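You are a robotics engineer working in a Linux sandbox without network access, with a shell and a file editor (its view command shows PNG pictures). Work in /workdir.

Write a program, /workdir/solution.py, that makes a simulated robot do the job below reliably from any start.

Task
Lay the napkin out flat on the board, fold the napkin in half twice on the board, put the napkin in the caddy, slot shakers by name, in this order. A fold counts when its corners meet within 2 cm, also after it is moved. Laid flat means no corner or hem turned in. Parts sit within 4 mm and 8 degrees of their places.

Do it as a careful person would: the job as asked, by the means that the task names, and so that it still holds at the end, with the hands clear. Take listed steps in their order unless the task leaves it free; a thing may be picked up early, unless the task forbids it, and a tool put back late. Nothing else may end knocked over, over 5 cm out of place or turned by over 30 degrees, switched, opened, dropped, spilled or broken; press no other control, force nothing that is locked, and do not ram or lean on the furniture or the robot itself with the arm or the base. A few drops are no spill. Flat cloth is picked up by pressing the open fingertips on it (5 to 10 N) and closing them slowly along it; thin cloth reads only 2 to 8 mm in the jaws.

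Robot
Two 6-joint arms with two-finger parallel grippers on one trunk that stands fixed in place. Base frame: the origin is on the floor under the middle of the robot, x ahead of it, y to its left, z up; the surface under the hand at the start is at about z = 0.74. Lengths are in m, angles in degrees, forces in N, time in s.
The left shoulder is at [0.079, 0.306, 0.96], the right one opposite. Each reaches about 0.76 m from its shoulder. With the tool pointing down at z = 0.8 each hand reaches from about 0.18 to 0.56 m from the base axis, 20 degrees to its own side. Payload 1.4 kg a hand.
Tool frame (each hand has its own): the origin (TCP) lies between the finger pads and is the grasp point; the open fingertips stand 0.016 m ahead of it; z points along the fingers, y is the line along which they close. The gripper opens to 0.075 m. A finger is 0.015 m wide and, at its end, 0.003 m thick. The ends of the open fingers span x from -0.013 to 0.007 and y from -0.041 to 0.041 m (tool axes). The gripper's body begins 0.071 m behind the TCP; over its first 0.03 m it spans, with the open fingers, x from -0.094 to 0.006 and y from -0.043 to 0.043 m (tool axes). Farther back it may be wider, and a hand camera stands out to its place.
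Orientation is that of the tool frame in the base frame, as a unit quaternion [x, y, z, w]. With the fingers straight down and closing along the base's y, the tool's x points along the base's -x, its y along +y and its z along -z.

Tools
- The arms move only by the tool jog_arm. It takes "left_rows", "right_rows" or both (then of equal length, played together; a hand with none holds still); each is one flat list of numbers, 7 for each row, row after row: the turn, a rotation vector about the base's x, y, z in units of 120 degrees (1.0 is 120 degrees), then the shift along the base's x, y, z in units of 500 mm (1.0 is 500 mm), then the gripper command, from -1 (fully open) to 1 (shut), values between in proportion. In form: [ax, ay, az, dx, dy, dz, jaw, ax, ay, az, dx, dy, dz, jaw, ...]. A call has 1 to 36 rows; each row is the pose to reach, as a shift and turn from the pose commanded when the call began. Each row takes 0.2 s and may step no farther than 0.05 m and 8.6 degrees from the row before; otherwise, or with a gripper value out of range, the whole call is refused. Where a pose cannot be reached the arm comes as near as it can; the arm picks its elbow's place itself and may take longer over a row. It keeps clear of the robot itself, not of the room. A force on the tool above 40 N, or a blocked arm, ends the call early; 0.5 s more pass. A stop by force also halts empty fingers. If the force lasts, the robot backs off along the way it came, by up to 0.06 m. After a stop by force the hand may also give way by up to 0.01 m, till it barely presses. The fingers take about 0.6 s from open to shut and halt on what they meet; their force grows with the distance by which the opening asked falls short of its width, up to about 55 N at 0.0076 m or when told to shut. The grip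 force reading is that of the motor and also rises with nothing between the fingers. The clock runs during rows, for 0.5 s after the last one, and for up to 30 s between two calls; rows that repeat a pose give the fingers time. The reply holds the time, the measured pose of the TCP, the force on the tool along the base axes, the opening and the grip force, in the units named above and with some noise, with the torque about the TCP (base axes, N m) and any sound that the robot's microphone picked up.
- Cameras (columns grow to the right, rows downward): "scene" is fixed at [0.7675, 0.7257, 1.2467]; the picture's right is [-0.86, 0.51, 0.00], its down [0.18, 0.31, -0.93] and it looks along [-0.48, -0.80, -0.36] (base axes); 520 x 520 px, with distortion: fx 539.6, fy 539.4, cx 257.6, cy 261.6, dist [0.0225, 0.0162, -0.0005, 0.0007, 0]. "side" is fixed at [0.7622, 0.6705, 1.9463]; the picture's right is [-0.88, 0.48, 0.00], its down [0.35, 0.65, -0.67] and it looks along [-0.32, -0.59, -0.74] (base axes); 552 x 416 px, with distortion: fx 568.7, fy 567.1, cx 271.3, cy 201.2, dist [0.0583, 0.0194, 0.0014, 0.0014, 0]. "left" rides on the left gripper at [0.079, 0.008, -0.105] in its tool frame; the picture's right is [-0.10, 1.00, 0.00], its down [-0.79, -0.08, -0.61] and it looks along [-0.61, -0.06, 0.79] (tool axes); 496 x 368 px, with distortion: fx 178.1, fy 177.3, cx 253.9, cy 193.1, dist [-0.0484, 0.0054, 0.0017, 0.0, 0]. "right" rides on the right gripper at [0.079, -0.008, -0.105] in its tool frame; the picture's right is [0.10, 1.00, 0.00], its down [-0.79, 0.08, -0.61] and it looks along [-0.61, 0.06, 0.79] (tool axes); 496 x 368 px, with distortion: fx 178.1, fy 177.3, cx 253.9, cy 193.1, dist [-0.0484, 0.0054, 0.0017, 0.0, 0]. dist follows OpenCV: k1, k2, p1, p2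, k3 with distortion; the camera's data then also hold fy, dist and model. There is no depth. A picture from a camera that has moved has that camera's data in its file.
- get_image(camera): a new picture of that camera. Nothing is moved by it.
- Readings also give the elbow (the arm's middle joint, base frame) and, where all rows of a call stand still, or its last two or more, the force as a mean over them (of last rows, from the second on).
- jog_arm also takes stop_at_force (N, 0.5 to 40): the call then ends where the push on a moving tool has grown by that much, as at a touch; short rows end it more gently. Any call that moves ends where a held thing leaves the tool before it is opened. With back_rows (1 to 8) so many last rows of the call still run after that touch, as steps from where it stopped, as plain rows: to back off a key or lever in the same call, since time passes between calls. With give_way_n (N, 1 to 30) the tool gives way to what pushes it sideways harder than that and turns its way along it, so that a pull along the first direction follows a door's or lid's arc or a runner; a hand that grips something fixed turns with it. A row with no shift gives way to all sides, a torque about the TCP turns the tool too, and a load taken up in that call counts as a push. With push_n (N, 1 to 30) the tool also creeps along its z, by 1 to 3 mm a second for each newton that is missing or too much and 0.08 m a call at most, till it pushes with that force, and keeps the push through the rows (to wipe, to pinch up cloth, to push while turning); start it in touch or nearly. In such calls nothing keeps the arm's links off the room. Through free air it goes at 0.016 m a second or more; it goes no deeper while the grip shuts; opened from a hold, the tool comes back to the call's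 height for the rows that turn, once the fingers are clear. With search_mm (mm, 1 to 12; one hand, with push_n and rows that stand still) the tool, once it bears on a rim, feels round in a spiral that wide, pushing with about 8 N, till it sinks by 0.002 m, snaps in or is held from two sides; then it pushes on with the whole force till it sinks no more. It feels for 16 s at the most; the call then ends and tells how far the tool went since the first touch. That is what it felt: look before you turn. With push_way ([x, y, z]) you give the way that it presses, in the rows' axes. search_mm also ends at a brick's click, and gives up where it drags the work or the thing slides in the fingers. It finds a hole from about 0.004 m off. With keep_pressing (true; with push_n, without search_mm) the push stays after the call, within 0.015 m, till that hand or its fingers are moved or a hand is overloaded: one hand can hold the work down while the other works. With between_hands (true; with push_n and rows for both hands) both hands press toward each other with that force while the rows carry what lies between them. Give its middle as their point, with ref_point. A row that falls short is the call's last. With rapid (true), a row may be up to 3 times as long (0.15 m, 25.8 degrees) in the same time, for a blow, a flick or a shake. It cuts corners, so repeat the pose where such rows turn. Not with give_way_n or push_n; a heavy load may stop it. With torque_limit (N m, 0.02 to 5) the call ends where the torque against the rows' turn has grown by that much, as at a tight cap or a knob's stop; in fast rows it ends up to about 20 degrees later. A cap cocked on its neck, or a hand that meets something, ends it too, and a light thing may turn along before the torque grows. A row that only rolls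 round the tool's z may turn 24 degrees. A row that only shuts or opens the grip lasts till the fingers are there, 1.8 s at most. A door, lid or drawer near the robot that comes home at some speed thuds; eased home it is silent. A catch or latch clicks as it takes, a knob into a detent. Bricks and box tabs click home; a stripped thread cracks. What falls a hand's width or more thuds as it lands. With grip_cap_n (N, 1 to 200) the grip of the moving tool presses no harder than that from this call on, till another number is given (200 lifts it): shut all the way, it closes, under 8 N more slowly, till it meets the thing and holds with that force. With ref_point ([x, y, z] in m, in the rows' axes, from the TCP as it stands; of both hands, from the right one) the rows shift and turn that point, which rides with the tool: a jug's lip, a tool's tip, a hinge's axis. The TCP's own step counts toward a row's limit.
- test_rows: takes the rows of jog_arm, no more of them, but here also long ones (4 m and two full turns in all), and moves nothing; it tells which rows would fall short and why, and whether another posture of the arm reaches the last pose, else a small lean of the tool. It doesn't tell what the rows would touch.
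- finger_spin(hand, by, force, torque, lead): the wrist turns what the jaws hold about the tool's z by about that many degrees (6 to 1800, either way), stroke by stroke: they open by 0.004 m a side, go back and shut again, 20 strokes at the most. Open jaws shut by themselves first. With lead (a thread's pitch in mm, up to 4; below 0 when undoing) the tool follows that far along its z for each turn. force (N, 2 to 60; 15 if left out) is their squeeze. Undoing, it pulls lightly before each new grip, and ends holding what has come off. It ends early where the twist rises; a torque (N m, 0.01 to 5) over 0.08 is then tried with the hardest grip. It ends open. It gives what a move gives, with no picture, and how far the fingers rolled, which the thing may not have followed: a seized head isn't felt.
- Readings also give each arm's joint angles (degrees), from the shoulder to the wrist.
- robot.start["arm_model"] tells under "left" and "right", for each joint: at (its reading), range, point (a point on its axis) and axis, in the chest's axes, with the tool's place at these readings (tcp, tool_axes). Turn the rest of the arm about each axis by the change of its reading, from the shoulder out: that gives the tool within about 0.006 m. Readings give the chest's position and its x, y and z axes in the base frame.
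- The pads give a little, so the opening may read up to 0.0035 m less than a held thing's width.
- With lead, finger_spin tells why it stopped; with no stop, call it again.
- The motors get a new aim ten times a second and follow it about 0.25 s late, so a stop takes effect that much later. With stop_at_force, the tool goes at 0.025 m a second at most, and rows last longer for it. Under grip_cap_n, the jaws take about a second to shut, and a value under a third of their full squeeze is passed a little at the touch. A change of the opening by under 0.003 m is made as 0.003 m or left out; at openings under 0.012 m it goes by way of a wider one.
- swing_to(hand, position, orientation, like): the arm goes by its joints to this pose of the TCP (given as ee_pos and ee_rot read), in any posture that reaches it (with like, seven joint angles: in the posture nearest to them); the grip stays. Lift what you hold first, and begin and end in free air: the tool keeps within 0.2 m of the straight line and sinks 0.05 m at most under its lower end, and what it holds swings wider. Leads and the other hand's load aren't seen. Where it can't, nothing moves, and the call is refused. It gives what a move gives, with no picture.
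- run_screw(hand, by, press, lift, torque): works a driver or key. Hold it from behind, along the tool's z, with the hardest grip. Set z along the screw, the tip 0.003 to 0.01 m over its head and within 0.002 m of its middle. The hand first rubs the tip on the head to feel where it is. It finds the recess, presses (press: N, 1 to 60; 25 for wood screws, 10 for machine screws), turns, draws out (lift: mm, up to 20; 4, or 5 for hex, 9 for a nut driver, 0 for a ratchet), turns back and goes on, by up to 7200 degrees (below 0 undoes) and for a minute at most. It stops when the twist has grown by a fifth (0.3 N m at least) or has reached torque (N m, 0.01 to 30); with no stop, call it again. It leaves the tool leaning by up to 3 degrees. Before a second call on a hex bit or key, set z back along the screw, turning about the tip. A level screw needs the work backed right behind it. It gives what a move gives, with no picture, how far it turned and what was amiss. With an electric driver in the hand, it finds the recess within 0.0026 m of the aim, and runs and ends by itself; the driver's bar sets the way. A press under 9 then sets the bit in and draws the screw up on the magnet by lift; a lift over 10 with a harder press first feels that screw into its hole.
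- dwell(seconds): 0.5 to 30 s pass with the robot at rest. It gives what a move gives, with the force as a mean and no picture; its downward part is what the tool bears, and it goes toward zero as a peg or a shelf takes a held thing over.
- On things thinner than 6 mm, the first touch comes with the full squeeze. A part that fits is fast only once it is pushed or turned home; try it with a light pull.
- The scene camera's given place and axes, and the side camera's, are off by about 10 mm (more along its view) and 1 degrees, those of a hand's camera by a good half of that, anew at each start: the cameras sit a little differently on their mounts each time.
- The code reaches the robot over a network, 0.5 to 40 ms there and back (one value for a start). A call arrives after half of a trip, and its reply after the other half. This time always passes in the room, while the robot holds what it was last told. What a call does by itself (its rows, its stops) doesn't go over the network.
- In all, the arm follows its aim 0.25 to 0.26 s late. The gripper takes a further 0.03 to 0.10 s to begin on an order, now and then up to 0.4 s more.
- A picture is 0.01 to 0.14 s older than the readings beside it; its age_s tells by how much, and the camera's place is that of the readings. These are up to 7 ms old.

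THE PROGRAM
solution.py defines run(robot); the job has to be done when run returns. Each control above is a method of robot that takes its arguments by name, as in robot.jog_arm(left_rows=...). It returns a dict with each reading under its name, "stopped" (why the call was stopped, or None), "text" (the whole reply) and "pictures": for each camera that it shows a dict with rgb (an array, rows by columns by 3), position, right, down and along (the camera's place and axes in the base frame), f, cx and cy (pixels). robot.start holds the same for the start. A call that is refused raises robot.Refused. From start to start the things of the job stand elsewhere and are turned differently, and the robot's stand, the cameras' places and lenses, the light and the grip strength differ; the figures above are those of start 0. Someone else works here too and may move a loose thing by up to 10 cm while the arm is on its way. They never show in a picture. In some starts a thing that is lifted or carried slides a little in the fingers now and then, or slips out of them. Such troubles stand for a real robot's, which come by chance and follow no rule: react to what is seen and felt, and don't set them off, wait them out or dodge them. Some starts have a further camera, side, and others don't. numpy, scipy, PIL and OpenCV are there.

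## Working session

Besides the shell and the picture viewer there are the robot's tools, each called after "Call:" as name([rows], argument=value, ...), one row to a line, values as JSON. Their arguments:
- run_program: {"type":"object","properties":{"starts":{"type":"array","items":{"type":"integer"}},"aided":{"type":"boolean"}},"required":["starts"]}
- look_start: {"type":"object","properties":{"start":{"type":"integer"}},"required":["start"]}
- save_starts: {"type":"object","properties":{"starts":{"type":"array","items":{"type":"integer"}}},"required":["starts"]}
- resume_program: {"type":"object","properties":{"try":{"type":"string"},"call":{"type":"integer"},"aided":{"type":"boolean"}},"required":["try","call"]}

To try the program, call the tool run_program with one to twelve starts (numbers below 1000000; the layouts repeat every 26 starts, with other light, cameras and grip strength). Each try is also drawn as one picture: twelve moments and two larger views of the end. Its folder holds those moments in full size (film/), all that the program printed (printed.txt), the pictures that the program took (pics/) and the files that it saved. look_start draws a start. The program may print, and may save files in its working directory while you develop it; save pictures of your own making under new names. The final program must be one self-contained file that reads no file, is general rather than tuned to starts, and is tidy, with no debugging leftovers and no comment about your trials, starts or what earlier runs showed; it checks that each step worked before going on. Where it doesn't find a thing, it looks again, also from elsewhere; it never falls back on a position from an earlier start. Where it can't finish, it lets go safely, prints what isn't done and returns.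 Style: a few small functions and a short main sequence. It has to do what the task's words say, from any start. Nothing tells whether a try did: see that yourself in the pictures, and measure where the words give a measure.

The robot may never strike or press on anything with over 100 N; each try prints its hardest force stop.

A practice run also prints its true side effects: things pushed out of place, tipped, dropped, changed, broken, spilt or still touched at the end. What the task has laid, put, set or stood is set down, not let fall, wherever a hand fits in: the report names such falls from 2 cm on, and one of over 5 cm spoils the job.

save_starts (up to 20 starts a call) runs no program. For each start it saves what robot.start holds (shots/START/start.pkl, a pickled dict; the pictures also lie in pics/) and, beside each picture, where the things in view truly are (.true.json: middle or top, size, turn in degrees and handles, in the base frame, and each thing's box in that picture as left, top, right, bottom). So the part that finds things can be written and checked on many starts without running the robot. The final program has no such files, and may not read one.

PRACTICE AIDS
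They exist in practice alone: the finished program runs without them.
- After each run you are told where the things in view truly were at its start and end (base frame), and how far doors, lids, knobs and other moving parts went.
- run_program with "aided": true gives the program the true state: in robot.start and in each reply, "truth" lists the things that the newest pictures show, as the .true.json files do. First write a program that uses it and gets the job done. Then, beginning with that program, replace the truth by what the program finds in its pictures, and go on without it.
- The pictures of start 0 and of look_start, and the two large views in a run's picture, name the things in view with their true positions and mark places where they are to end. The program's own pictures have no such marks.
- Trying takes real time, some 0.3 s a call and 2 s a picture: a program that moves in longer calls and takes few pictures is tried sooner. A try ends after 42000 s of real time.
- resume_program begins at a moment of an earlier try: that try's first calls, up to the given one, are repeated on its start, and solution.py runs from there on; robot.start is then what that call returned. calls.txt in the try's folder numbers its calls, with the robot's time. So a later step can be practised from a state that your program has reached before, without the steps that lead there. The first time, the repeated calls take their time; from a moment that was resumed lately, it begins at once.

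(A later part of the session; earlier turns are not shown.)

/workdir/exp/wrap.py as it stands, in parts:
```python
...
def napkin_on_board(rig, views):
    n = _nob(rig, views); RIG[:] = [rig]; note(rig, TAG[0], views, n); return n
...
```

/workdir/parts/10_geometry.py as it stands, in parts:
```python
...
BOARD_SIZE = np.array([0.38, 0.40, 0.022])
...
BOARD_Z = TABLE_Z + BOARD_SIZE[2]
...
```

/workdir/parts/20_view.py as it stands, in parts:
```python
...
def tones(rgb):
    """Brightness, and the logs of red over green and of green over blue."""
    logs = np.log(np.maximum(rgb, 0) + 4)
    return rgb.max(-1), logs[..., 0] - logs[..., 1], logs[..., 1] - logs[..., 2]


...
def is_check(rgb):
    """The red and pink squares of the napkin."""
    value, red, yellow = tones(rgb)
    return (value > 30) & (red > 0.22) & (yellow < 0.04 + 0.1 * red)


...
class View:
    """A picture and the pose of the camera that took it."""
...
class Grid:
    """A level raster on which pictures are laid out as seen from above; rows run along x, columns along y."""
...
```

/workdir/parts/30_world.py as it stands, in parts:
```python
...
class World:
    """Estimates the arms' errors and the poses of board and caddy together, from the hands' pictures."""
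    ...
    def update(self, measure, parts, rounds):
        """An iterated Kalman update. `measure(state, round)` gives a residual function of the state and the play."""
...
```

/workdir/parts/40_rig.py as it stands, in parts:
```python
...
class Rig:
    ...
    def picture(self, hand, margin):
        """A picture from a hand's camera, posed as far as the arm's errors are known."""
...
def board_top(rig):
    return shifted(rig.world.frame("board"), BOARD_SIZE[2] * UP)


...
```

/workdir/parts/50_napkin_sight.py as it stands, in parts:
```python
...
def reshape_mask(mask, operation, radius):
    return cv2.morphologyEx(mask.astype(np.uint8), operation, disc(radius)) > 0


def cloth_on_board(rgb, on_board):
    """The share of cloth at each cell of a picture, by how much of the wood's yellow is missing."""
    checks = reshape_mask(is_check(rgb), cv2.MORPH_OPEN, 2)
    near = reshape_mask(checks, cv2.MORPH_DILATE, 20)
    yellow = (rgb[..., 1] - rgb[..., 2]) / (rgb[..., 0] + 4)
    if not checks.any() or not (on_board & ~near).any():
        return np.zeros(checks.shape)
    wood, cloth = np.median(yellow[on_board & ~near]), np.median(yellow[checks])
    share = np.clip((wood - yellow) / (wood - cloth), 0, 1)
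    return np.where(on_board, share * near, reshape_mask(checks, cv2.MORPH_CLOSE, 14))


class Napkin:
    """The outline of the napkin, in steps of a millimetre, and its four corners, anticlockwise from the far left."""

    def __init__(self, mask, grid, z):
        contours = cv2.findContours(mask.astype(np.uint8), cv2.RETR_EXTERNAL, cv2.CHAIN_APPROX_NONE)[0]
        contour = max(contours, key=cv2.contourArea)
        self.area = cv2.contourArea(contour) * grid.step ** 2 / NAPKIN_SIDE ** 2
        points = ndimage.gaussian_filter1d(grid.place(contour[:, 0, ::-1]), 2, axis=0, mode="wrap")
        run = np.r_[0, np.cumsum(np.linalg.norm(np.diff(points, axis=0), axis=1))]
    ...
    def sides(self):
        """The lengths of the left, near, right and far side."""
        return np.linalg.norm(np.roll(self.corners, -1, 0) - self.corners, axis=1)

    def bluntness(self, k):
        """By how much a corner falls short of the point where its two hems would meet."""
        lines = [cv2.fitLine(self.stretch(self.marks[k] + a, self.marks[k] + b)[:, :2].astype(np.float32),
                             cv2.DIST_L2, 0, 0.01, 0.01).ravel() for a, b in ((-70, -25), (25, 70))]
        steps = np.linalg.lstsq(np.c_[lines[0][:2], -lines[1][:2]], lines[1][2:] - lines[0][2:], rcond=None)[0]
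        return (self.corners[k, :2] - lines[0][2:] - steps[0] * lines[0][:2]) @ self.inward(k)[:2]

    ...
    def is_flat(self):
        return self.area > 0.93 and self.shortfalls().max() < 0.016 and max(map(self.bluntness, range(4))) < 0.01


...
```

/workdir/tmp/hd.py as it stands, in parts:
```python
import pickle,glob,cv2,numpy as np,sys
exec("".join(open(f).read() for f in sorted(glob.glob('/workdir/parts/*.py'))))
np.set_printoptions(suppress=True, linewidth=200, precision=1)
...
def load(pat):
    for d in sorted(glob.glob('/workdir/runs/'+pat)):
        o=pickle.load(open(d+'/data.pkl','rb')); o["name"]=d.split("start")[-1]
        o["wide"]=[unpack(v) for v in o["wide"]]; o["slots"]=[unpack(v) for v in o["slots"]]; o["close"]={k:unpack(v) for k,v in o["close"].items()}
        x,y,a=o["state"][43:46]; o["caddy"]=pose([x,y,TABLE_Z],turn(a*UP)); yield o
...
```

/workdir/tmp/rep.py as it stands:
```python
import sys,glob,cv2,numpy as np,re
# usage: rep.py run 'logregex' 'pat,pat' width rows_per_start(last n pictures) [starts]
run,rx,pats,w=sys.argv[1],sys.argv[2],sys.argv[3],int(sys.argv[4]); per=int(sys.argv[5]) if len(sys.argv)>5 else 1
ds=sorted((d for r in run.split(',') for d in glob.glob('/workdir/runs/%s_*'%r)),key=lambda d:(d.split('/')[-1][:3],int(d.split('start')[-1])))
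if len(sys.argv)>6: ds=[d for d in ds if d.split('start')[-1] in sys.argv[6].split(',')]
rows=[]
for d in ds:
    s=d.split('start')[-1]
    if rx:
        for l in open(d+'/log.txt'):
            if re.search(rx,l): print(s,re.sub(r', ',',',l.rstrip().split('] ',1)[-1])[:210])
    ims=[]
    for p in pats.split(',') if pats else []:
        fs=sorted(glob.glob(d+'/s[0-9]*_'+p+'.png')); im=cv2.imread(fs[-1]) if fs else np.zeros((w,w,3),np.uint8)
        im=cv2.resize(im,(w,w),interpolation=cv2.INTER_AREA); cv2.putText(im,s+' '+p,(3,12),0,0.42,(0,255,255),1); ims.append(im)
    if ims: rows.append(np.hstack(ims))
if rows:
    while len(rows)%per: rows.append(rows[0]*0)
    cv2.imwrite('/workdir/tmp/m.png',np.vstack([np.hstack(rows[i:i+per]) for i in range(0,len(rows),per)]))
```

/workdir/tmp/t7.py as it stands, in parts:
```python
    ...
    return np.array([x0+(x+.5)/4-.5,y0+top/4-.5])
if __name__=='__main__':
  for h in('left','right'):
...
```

```bash
cd /workdir; ls -d runs/0[89]* runs/10* | sed 's/_start.*//' | uniq -c | tr '\n' ' '; echo; for r in 088 089 090 091 092 093 094 095 096; do echo "== $r"; grep -h -E "=(strip|square|turned)" runs/${r}_*/log.txt | sed -E 's/.*\] =([a-z]+) .* pairs/\1/' | cut -c1-90 | grep square | head -12; done
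```

```text
      1 runs/080       1 runs/081       1 runs/082       1 runs/083       1 runs/084       1 runs/085       1 runs/086       1 runs/087       1 runs/088       1 runs/089       1 runs/090       1 runs/091       4 runs/092       6 runs/093       9 runs/094      12 runs/095      12 runs/096      12 runs/097      12 runs/098       1 runs/099       1 runs/100       1 runs/101      12 runs/102 
== 088
== 089
== 090
== 091
== 092
square [[-27, -13, -1], [-22, 0, -3]] spread 309 open 0.5 top 14
square [[22, -5, 0], [-33, 11, -3]] spread 222 open 0.43 top 37
square [[-15, -102, -6], [3, -83, -3]] spread 325 open 0.34 top 21
square [[-4, 20, -12], [-17, -1, 3]] spread 41 open 0.28 top 27
== 093
== 094
square [[-12, -4, -9], [-26, -25, 0]] spread 55 open 0.24 top 34
square [[-7, 11, -7], [-22, -30, -5]] spread 52 open 0.22 top 34
square [[-14, -27, -5], [-24, -11, -14]] spread 62 open 0.27 top 28
square [[39, -90, -21], [17, 1, -4]] spread 190 open 0.29 top 47
square [[-79, -56, 0], [31, 10, 0]] spread 275 open 0.45 top 30
square [[7, 23, -7], [-22, -32, -4]] spread 59 open 0.27 top 26
square [[-5, -2, 2], [-3, 12, -22]] spread 25 open 0.26 top 24
square [[-16, 10, -12], [-25, -2, -1]] spread 73 open 0.28 top 23
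square [[-22, -8, 16], [-15, -4, -1]] spread 82 open 0.24 top 36
== 095
square [[28, -11, 17], [-1, 5, -1]] spread 40 open 0.25 top 35
square [[25, -66, 36], [11, 1, 0]] spread 87 open 0.22 top 57
square [[27, 0, 16], [311, -12, 0]] spread 311 open 0.47 top 35
square [[-2, -9, -15], [15, 7, -1]] spread 60 open 0.25 top 34
square [[-16, 24, 3], [4, 0, -6]] spread 94 open 0.24 top 43
square [[13, 5, -1], [12, 13, 0]] spread 92 open 0.24 top 26
square [[22, -13, 0], [22, -9, 0]] spread 93 open 0.25 top 39
square [[-15, 21, 0], [-22, 3, -1]] spread 51 open 0.21 top 33
square [[-9, -2, 5], [11, 5, 0]] spread 28 open 0.27 top 36
square [[-8, -44, 20], [-10, 16, 0]] spread 112 open 0.19 top 36
square [[-3, -13, 16], [8, 5, 0]] spread 26 open 0.27 top 27
== 096
square [[7, -43, -3], [-2, 10, -1]] spread 101 open 0.25 top 44
square [[6, -77, 10], [-6, 12, -19]] spread 147 open 0.27 top 32
square [[-25, 33, 6], [-18, 7, -7]] spread 69 open 0.26 top 42
square [[-11, -4, 0], [2, 12, -1]] spread 83 open 0.25 top 37
square [[-35, 5, 7], [-7, 6, -1]] spread 45 open 0.25 top 38
square [[-78, -192, -22], [-34, -20, -14]] spread 250 open 0.36 top 33
square [[47, -19, -6], [312, 21, 0]] spread 312 open 0.53 top 30
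square [[-86, -93, -35], [-7, 7, -11]] spread 157 open 0.34 top 41
square [[-45, -231, -11], [-5, 1, -1]] spread 237 open 0.34 top 43
square [[15, -30, 2], [-2, 9, -1]] spread 140 open 0.25 top 39
square [[-65, 54, -21], [-37, 41, 0]] spread 191 open 0.28 top 42
square [[-25, -48, -16], [3, 4, 0]] spread 72 open 0.26 top 39
```

```bash
cd /workdir; python3 tmp/rep.py 099,100,101 '' 'held,top,down,open,end' 360 1 | tail -3
```

```text
(no output)
```

View /workdir/tmp/m.png

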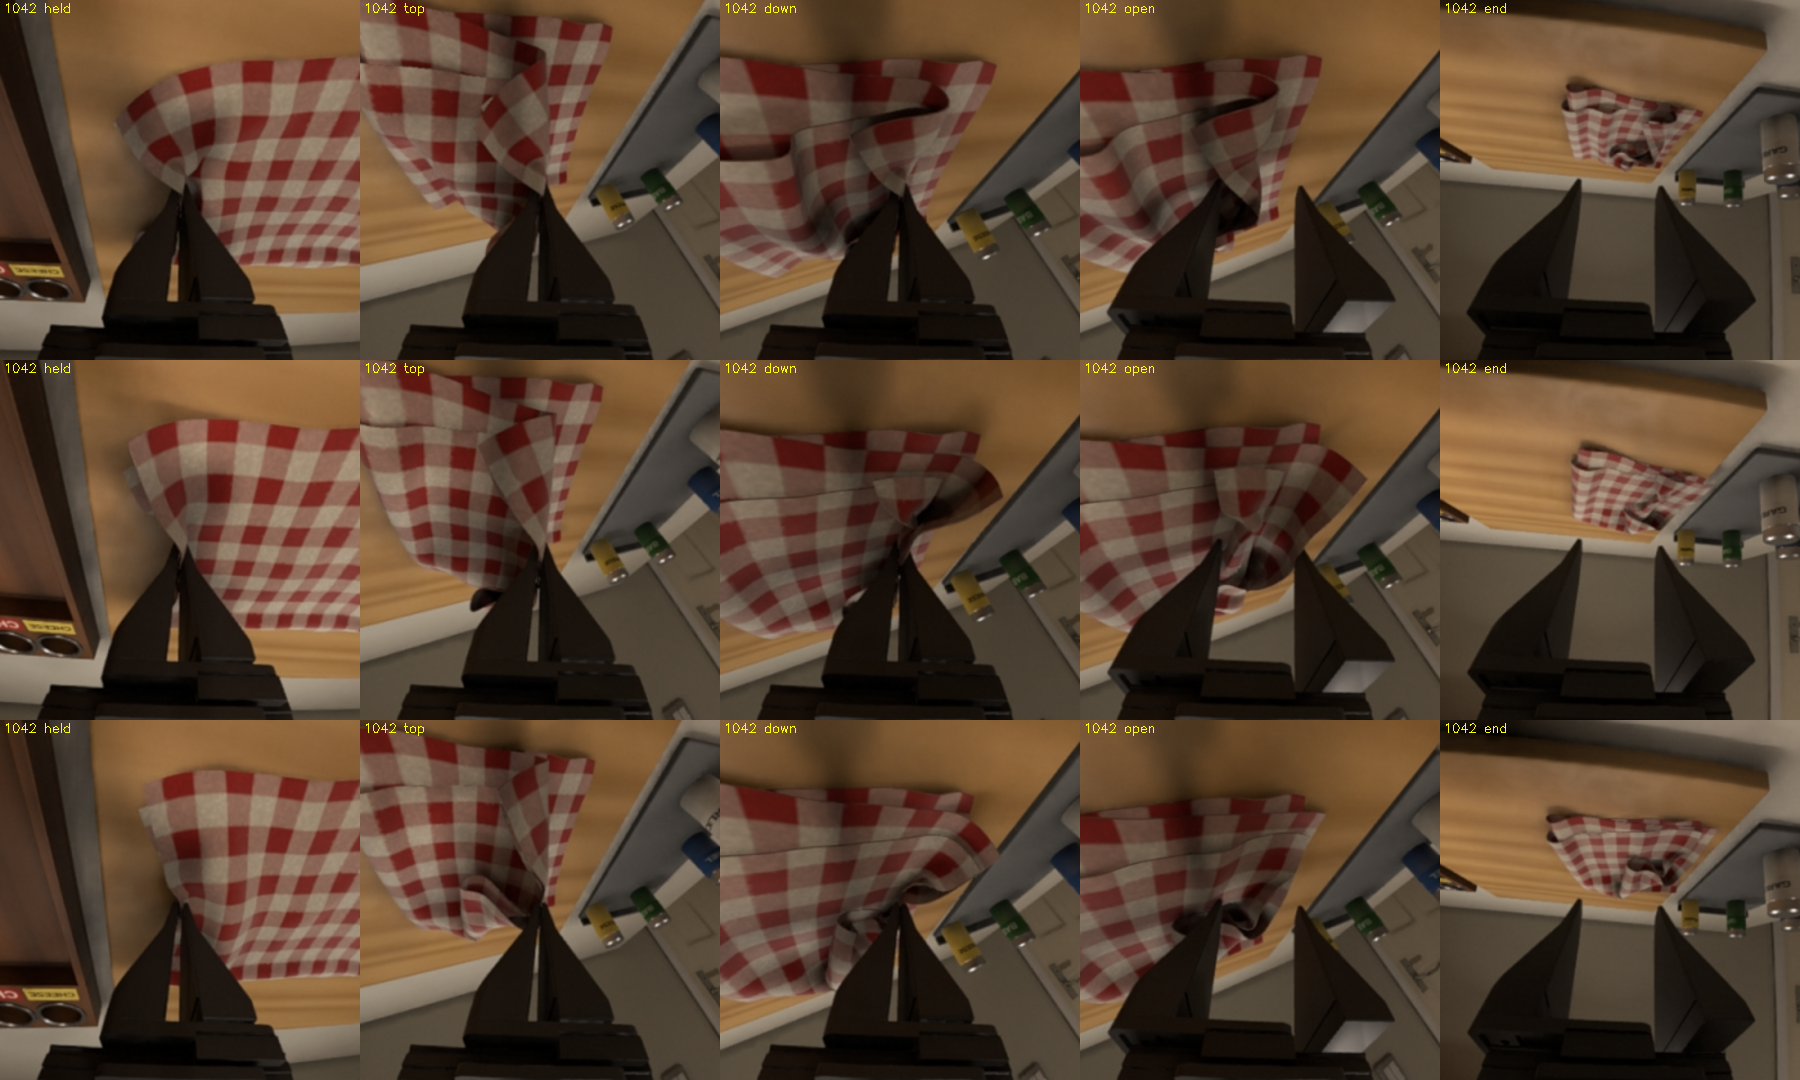

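```bash
cd /workdir; cat > tmp/raw.py <<'E'
import sys,glob,pickle,cv2,numpy as np
ims=[]
for a in sys.argv[1:]:
    run,s,c=a.split(':'); f=glob.glob('runs/%s_start%s/k%03d_*.pkl'%(run,s,int(c)))[0]; d=pickle.load(open(f,'rb'))
    for v in d['views']:
        im=np.clip(v['rgb'].astype(np.float32),0,255).astype(np.uint8)[...,::-1].copy(); im[v['free']==0]//=2; cv2.putText(im,a,(3,12),0,0.45,(0,255,255),1); ims.append(im)
while len(ims)%4: ims.append(ims[0]*0)
cv2.imwrite('tmp/m.png',np.vstack([np.hstack(ims[i:i+4]) for i in range(0,len(ims),4)]))
E
python3 tmp/raw.py 102:1406:83 102:1406:84 102:1432:81 102:1432:82 102:1536:98 102:1484:114
```

```text
(no output)
```

View /workdir/tmp/m.png

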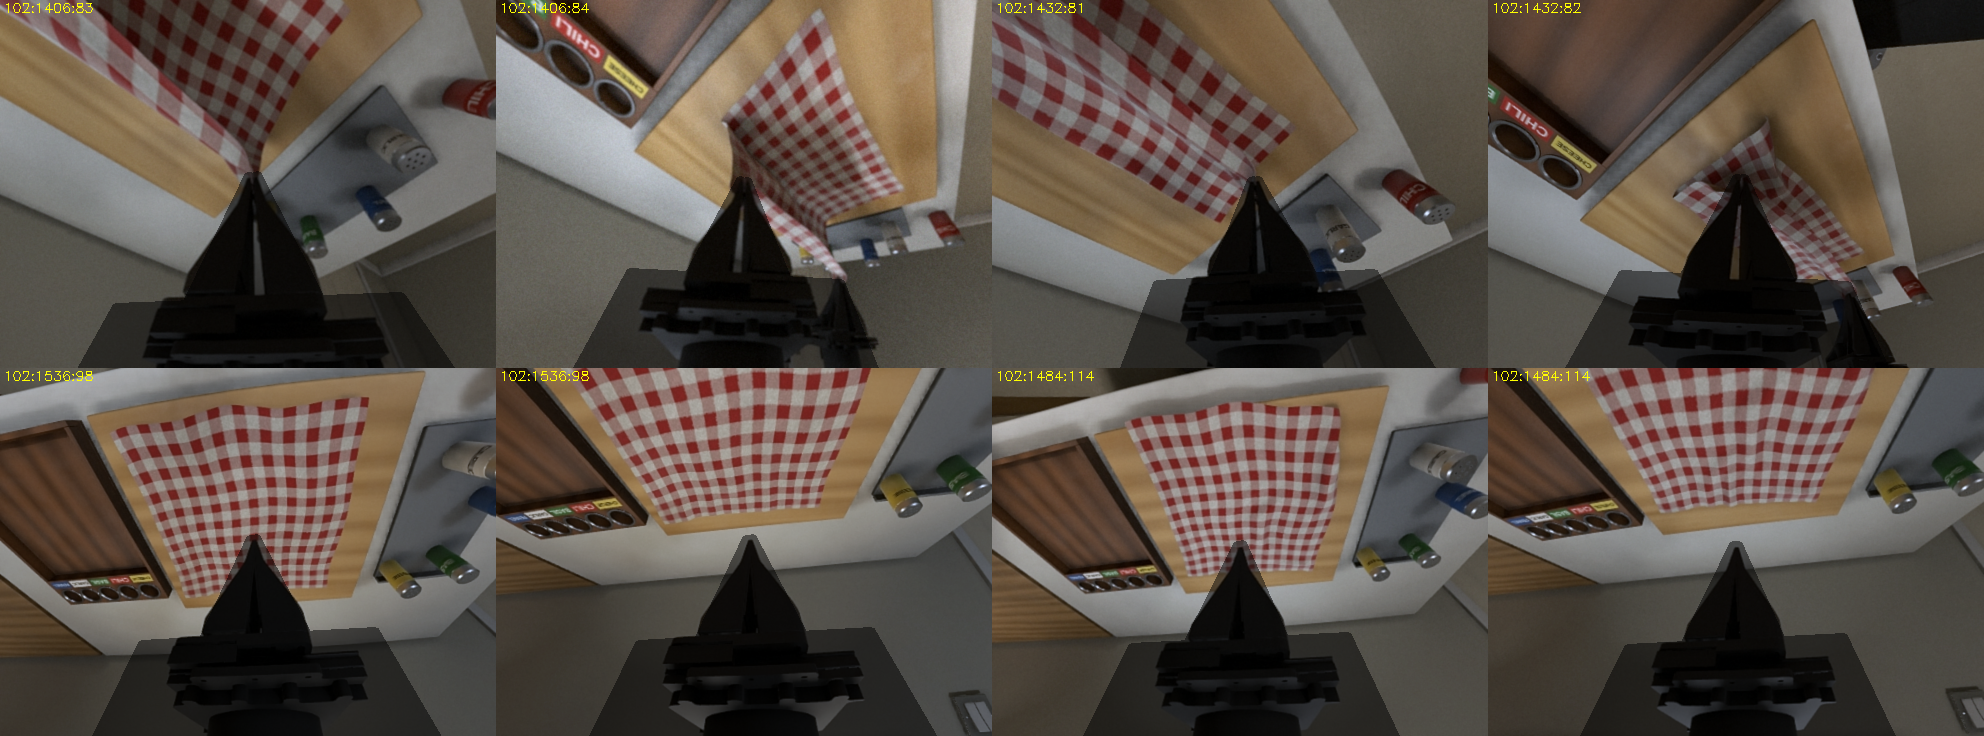

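```bash
cd /workdir; cat > tmp/nk.py <<'E'
import sys,glob,pickle,cv2,numpy as np
exec(''.join(open(f).read() for f in sorted(glob.glob('/workdir/parts/*.py'))))
class R0: pass
def load(f):
    d=pickle.load(open(f,'rb')); views=[]
    for w in d['views']:
        v=View.__new__(View); v.__dict__.update(w,rgb=w['rgb'].astype(np.float32),free=w['free'].astype(np.float32)); views.append(v)
    rig=R0(); rig.world=World.__new__(World); rig.world.state=d['state']; return rig,views,d
def kfile(a):
    run,s,c=a.split(':'); return glob.glob('/workdir/runs/%s_start%s/k%03d_*.pkl'%(run,s,int(c)))[0]
if __name__=='__main__':
    rows=[]
    for a in sys.argv[1:]:
        rig,views,d=load(kfile(a)); board=board_top(rig); grid=Grid(board[:3,3],(0.44,0.44),0.001)
        on=(np.abs((grid.xy-board[:2,3])@board[:2,:2])<BOARD_SIZE[:2]/2-0.005).all(-1)
        rgb,seen=grid.picture(views[-1],BOARD_Z+0.002); rgb=rgb*seen[...,None]
        g=lambda m:np.repeat((255*np.clip(m,0,1)).astype(np.uint8)[...,None],3,2)
        rows.append(np.hstack([x[::-1,::-1] for x in (np.clip(rgb,0,255).astype(np.uint8)[...,::-1],g(is_check(rgb)),g(cloth_on_board(rgb,on&seen)),g(tones(rgb)[1]))]))
    cv2.imwrite('/workdir/tmp/m.png',np.vstack(rows))
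E
python3 tmp/nk.py 102:1432:82 102:1536:98 102:1484:114
```

```text
(no output)
```

View /workdir/tmp/m.png

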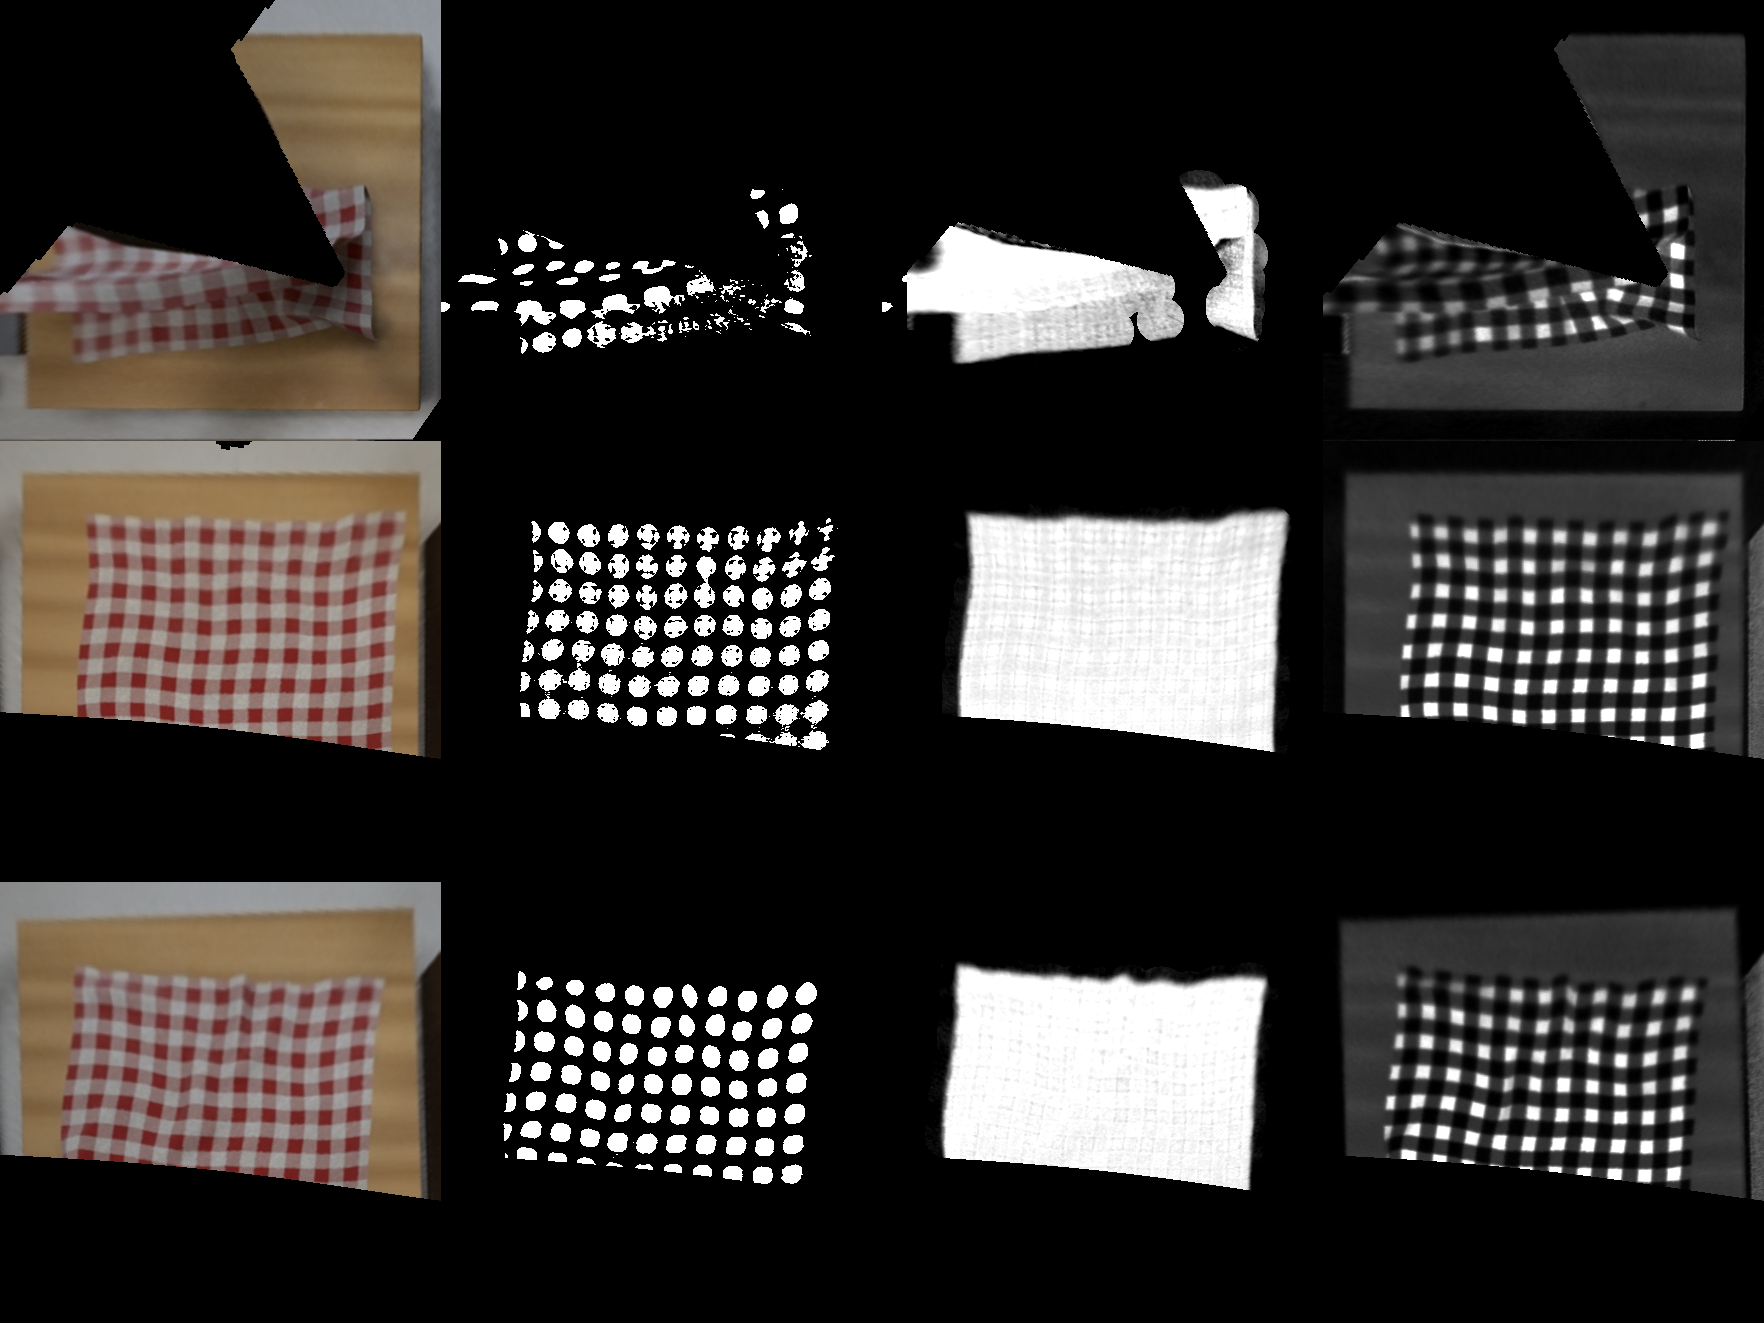

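```bash
cd /workdir; cat > tmp/evn.py <<'E'
exec(open('/workdir/tmp/nk.py').read().split("if __name__")[0])
import multiprocessing as mp
def one(f):
    rig,views,d=load(f)
    if d['C'] is None or d['open']<0.93 or len(views)<2: return None
    n=napkin_on_board(rig,views); C=d['C']
    return f[14:],d['open'],[int(1000*np.linalg.norm((C-p)[:,:2],axis=1).min()) for p in n.corners],round(n.area,2),(n.sides()*1000).astype(int).tolist(),[int(1000*n.bluntness(k)) for k in range(4)],n.is_flat(),[int(1000*np.linalg.norm(C[k]-C[(k+1)%4])) for k in (1,2,3,0)]
if __name__=='__main__':
    fs=[f for r in sys.argv[1].split(',') for f in sorted(glob.glob('/workdir/runs/%s_*/k*.pkl'%r)) if 'draw' in f or 'unroll' in f]
    R=[r for r in mp.Pool(2).map(one,fs) if r]
    E=np.array([r[2] for r in R]); print(len(R),'median',np.median(E,0),'>10',(E>10).sum(0))
    for r in R:
        if max(r[2])>10 or max(r[5])>12: print(*r)
E
time python3 tmp/evn.py 094,095,096,097,098,102
```

```text
191 median [3. 3. 2. 2.] >10 [ 0 35  1 11]
094_start10/k066_draw_corner.pkl 0.95 [3, 20, 3, 1] 0.93 [309, 295, 307, 306] [1, 8, 1, 6] False [300, 280, 307, 309]
094_start12/k065_draw_corner.pkl 0.96 [2, 22, 2, 2] 0.95 [310, 293, 310, 313] [1, 5, 5, 6] False [307, 274, 314, 316]
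094_start13/k054_draw_corner.pkl 0.96 [2, 23, 2, 1] 0.93 [302, 292, 314, 312] [0, 6, 5, 5] False [292, 275, 314, 313]
094_start13/k067_draw_corner.pkl 0.96 [3, 21, 1, 0] 0.94 [310, 291, 312, 317] [1, 6, 5, 6] False [305, 274, 312, 320]
094_start14/k064_draw_corner.pkl 0.94 [3, 24, 15, 0] 0.92 [311, 265, 304, 317] [3, 1, 2, 6] False [311, 227, 302, 319]
094_start14/k087_draw_corner.pkl 0.96 [3, 24, 3, 0] 0.94 [311, 287, 313, 314] [1, 0, 4, 7] False [308, 268, 316, 315]
094_start14/k098_draw_corner.pkl 0.95 [2, 24, 3, 0] 0.93 [307, 287, 311, 311] [1, 0, 4, 6] False [305, 266, 314, 312]
094_start14/k111_draw_corner.pkl 0.96 [2, 22, 3, 0] 0.93 [308, 284, 313, 315] [1, -1, 4, 7] False [304, 266, 316, 317]
094_start14/k122_draw_corner.pkl 0.96 [2, 23, 2, 0] 0.94 [311, 287, 313, 316] [1, 0, 4, 7] False [309, 267, 314, 318]
094_start14/k146_draw_corner.pkl 0.97 [2, 22, 2, 1] 0.94 [304, 289, 310, 314] [1, 13, 3, 7] False [290, 278, 313, 315]
094_start14/k159_draw_corner.pkl 0.97 [3, 23, 3, 0] 0.95 [289, 310, 311, 315] [1, 9, 4, 6] False [287, 292, 312, 315]
094_start14/k172_draw_corner.pkl 0.98 [2, 15, 2, 0] 0.96 [311, 293, 311, 316] [1, 10, 4, 7] False [304, 284, 312, 318]
094_start21/k061_draw_corner.pkl 0.94 [3, 27, 3, 2] 0.92 [306, 287, 314, 308] [1, 1, 5, 6] False [300, 265, 316, 310]
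094_start21/k082_draw_corner.pkl 0.95 [2, 27, 2, 1] 0.93 [305, 286, 315, 308] [0, 1, 4, 7] False [299, 264, 317, 311]
094_start21/k104_draw_corner.pkl 0.96 [4, 26, 3, 2] 0.94 [311, 288, 313, 313] [1, 0, 4, 7] False [308, 265, 315, 317]
094_start21/k116_draw_corner.pkl 0.95 [3, 26, 3, 1] 0.93 [309, 286, 316, 313] [1, -1, 4, 6] False [305, 264, 317, 316]
094_start21/k141_draw_corner.pkl 0.94 [3, 27, 2, 2] 0.91 [310, 289, 311, 303] [1, 0, 3, 6] False [306, 265, 313, 306]
094_start21/k153_draw_corner.pkl 0.97 [3, 22, 3, 2] 0.95 [311, 292, 313, 312] [1, 4, 4, 6] False [303, 276, 315, 314]
094_start21/k164_draw_corner.pkl 0.98 [4, 22, 3, 2] 0.95 [310, 295, 311, 314] [2, 4, 4, 6] False [308, 277, 313, 317]
094_start21/k188_draw_corner.pkl 0.97 [3, 18, 2, 0] 0.95 [306, 293, 311, 315] [1, 4, 3, 5] False [308, 277, 310, 319]
094_start21/k199_draw_corner.pkl 0.99 [3, 15, 2, 0] 0.96 [309, 299, 313, 313] [2, 6, 3, 4] False [307, 287, 314, 317]
094_start5/k067_draw_corner.pkl 0.93 [2, 38, 2, 1] 0.91 [311, 267, 304, 317] [2, 3, 0, 7] False [305, 233, 305, 319]
094_start7/k051_draw_corner.pkl 0.94 [2, 16, 4, 3] 0.92 [309, 289, 300, 310] [0, 3, -8, 5] False [301, 279, 293, 312]
094_start7/k062_draw_corner.pkl 0.97 [3, 16, 2, 2] 0.95 [311, 294, 308, 316] [4, 9, 6, 5] False [310, 281, 306, 320]
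094_start9/k040_draw_corner.pkl 0.93 [3, 31, 7, 0] 0.91 [301, 271, 309, 308] [0, -2, 4, 8] False [287, 255, 308, 311]
094_start9/k051_draw_corner.pkl 0.93 [3, 24, 10, 0] 0.9 [298, 279, 310, 306] [0, 1, 4, 8] False [295, 265, 308, 311]
094_start9/k062_draw_corner.pkl 0.96 [2, 24, 4, 1] 0.94 [308, 286, 303, 318] [2, 0, 1, 9] False [306, 267, 305, 321]
094_start9/k086_draw_corner.pkl 0.97 [2, 24, 3, 1] 0.94 [310, 289, 304, 315] [2, 1, 0, 9] False [302, 271, 306, 319]
094_start9/k097_draw_corner.pkl 0.95 [2, 23, 3, 0] 0.93 [301, 287, 308, 313] [2, 0, -1, 8] False [295, 269, 308, 316]
094_start9/k110_draw_corner.pkl 0.96 [3, 22, 2, 0] 0.95 [312, 287, 308, 315] [2, 1, 0, 8] False [304, 270, 307, 318]
094_start9/k123_draw_corner.pkl 0.97 [2, 19, 3, 0] 0.95 [308, 289, 307, 318] [3, 1, 0, 9] False [303, 275, 307, 321]
095_start158/k052_draw_corner.pkl 0.95 [4, 1, 0, 28] 0.93 [306, 313, 308, 280] [0, 6, 4, -7] False [311, 316, 313, 310]
095_start158/k064_draw_corner.pkl 0.97 [4, 2, 2, 21] 0.94 [310, 312, 308, 295] [1, 5, 5, 15] False [314, 315, 314, 319]
095_start158/k085_draw_corner.pkl 0.95 [4, 2, 1, 8] 0.94 [314, 310, 294, 310] [0, 6, 3, 31] False [318, 314, 301, 316]
095_start158/k096_draw_corner.pkl 0.99 [4, 3, 1, 25] 0.95 [311, 313, 309, 290] [-2, 6, 3, -23] False [316, 317, 314, 317]
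095_start158/k131_draw_corner.pkl 0.99 [3, 3, 1, 31] 0.95 [311, 312, 313, 286] [0, 5, 4, -16] False [314, 317, 319, 318]
095_start158/k142_draw_corner.pkl 0.99 [3, 2, 2, 31] 0.95 [306, 310, 312, 288] [2, 5, 4, -16] False [311, 314, 320, 320]
095_start158/k154_draw_corner.pkl 0.99 [4, 3, 2, 25] 0.96 [314, 313, 311, 292] [1, 6, 4, -17] False [318, 317, 317, 317]
095_start158/k177_draw_corner.pkl 0.99 [3, 2, 1, 22] 0.95 [305, 313, 295, 309] [0, 5, 4, -14] False [309, 317, 318, 316]
096_start600/k038_draw_corner.pkl 0.93 [3, 2, 2, 12] 0.89 [304, 277, 299, 304] [-1, 1, 0, 7] False [309, 280, 307, 316]
096_start600/k050_draw_corner.pkl 0.96 [2, 3, 7, 12] 0.92 [303, 310, 295, 299] [-2, 3, 4, 1] False [307, 316, 307, 311]
097_start730/k089_draw_corner.pkl 0.94 [3, 16, 2, 2] 0.92 [307, 287, 299, 308] [0, 4, 5, 0] False [307, 273, 301, 312]
097_start730/k100_draw_corner.pkl 0.97 [2, 16, 2, 3] 0.95 [303, 293, 315, 311] [0, 8, 6, 2] False [295, 283, 318, 316]
098_start1250/k063_draw_corner.pkl 0.98 [4, 1, 1, 2] 0.95 [308, 313, 312, 315] [1, 4, 4, 66] False [314, 315, 314, 318]
102_start1484/k103_draw_corner.pkl 0.95 [3, 27, 2, 3] 0.93 [306, 280, 312, 301] [0, 1, 5, 7] False [296, 260, 313, 305]
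102_start1484/k114_draw_corner.pkl 0.94 [3, 25, 6, 3] 0.93 [307, 277, 311, 304] [0, 1, 10, 6] False [301, 261, 311, 307]
102_start1536/k065_draw_corner.pkl 0.96 [4, 1, 1, 28] 0.94 [304, 311, 286, 311] [1, 5, 5, 11] False [309, 315, 316, 318]
102_start1536/k098_draw_corner.pkl 1.0 [4, 2, 2, 23] 0.96 [310, 314, 292, 310] [1, 5, 4, 12] False [315, 318, 317, 317]
real	0m17.452s
user	0m29.761s
sys	0m4.049s
```

```bash
cd /workdir; python3 - <<'E'
import glob,cv2,numpy as np
ims=[]
for s in (1276,1302,1328,1354,1380,1458,1510,1562):
    f=sorted(glob.glob('runs/102_start%d/s*_strip.png'%s))[-1]; im=cv2.imread(f)[150:400,20:440]; im=cv2.resize(im,None,fx=1.15,fy=1.15); cv2.putText(im,str(s),(3,14),0,0.5,(0,255,255),1); ims.append(im)
cv2.imwrite('tmp/m.png',np.vstack([np.hstack(ims[:4]),np.hstack(ims[4:])]))
E
```

```text
(no output)
```

View /workdir/tmp/m.png

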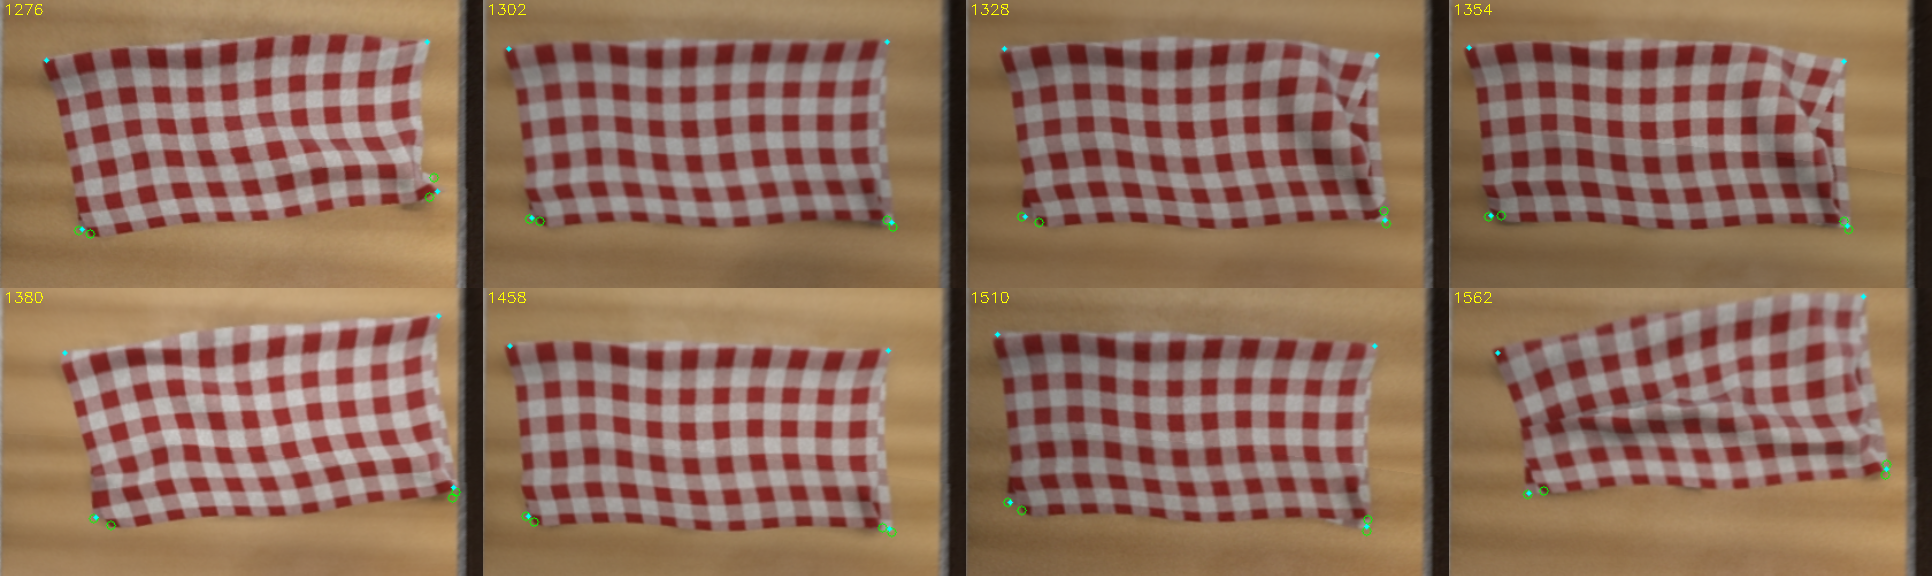

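```bash
cd /workdir; python3 - <<'E'
s=open('parts/50_napkin_sight.py').read()
old=s[s.index("def cloth_on_board"):s.index("class Napkin")]
new='''def cloth_on_board(rgb, on_board):
    """The share of cloth at each cell of a picture, by how much of the wood's yellow is missing."""
    red, yellow = tones(rgb)[1:]
    checks = reshape_mask(is_check(rgb) | on_board & (red > 0.2 + 1.5 * np.abs(yellow)), cv2.MORPH_OPEN, 2)
    near = reshape_mask(checks, cv2.MORPH_DILATE, 28)
    yellow = (rgb[..., 1] - rgb[..., 2]) / (rgb[..., 0] + 4)
    if not checks.any() or not (on_board & ~near).any():
        return np.zeros(checks.shape)
    wood, cloth = np.median(yellow[on_board & ~near]), np.median(yellow[checks])
    share = np.clip((wood - yellow) / (wood - cloth), 0, 1)
    return np.where(on_board, share * near, reshape_mask(checks, cv2.MORPH_CLOSE, 14))


'''
s=s.replace(old,new)
open('parts/50_napkin_sight.py','w').write(s)
E
python3 tmp/evn.py 094,095,096,097,098,102 | grep -v -E "\[[0-9], [1-3][0-9], " ; python3 tmp/nk.py 102:1432:82 095:158:131 098:1250:63
```

```text
191 median [3. 3. 2. 2.] >10 [ 0 35  1  2]
095_start158/k085_draw_corner.pkl 0.95 [3, 2, 1, 3] 0.94 [315, 311, 298, 312] [0, 6, 3, 13] False [318, 314, 301, 316]
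096_start600/k038_draw_corner.pkl 0.93 [3, 2, 2, 12] 0.89 [304, 277, 299, 304] [-1, 1, 0, 7] False [309, 280, 307, 316]
096_start600/k050_draw_corner.pkl 0.96 [2, 2, 7, 12] 0.92 [304, 311, 295, 299] [-2, 3, 4, 1] False [307, 316, 307, 311]
```

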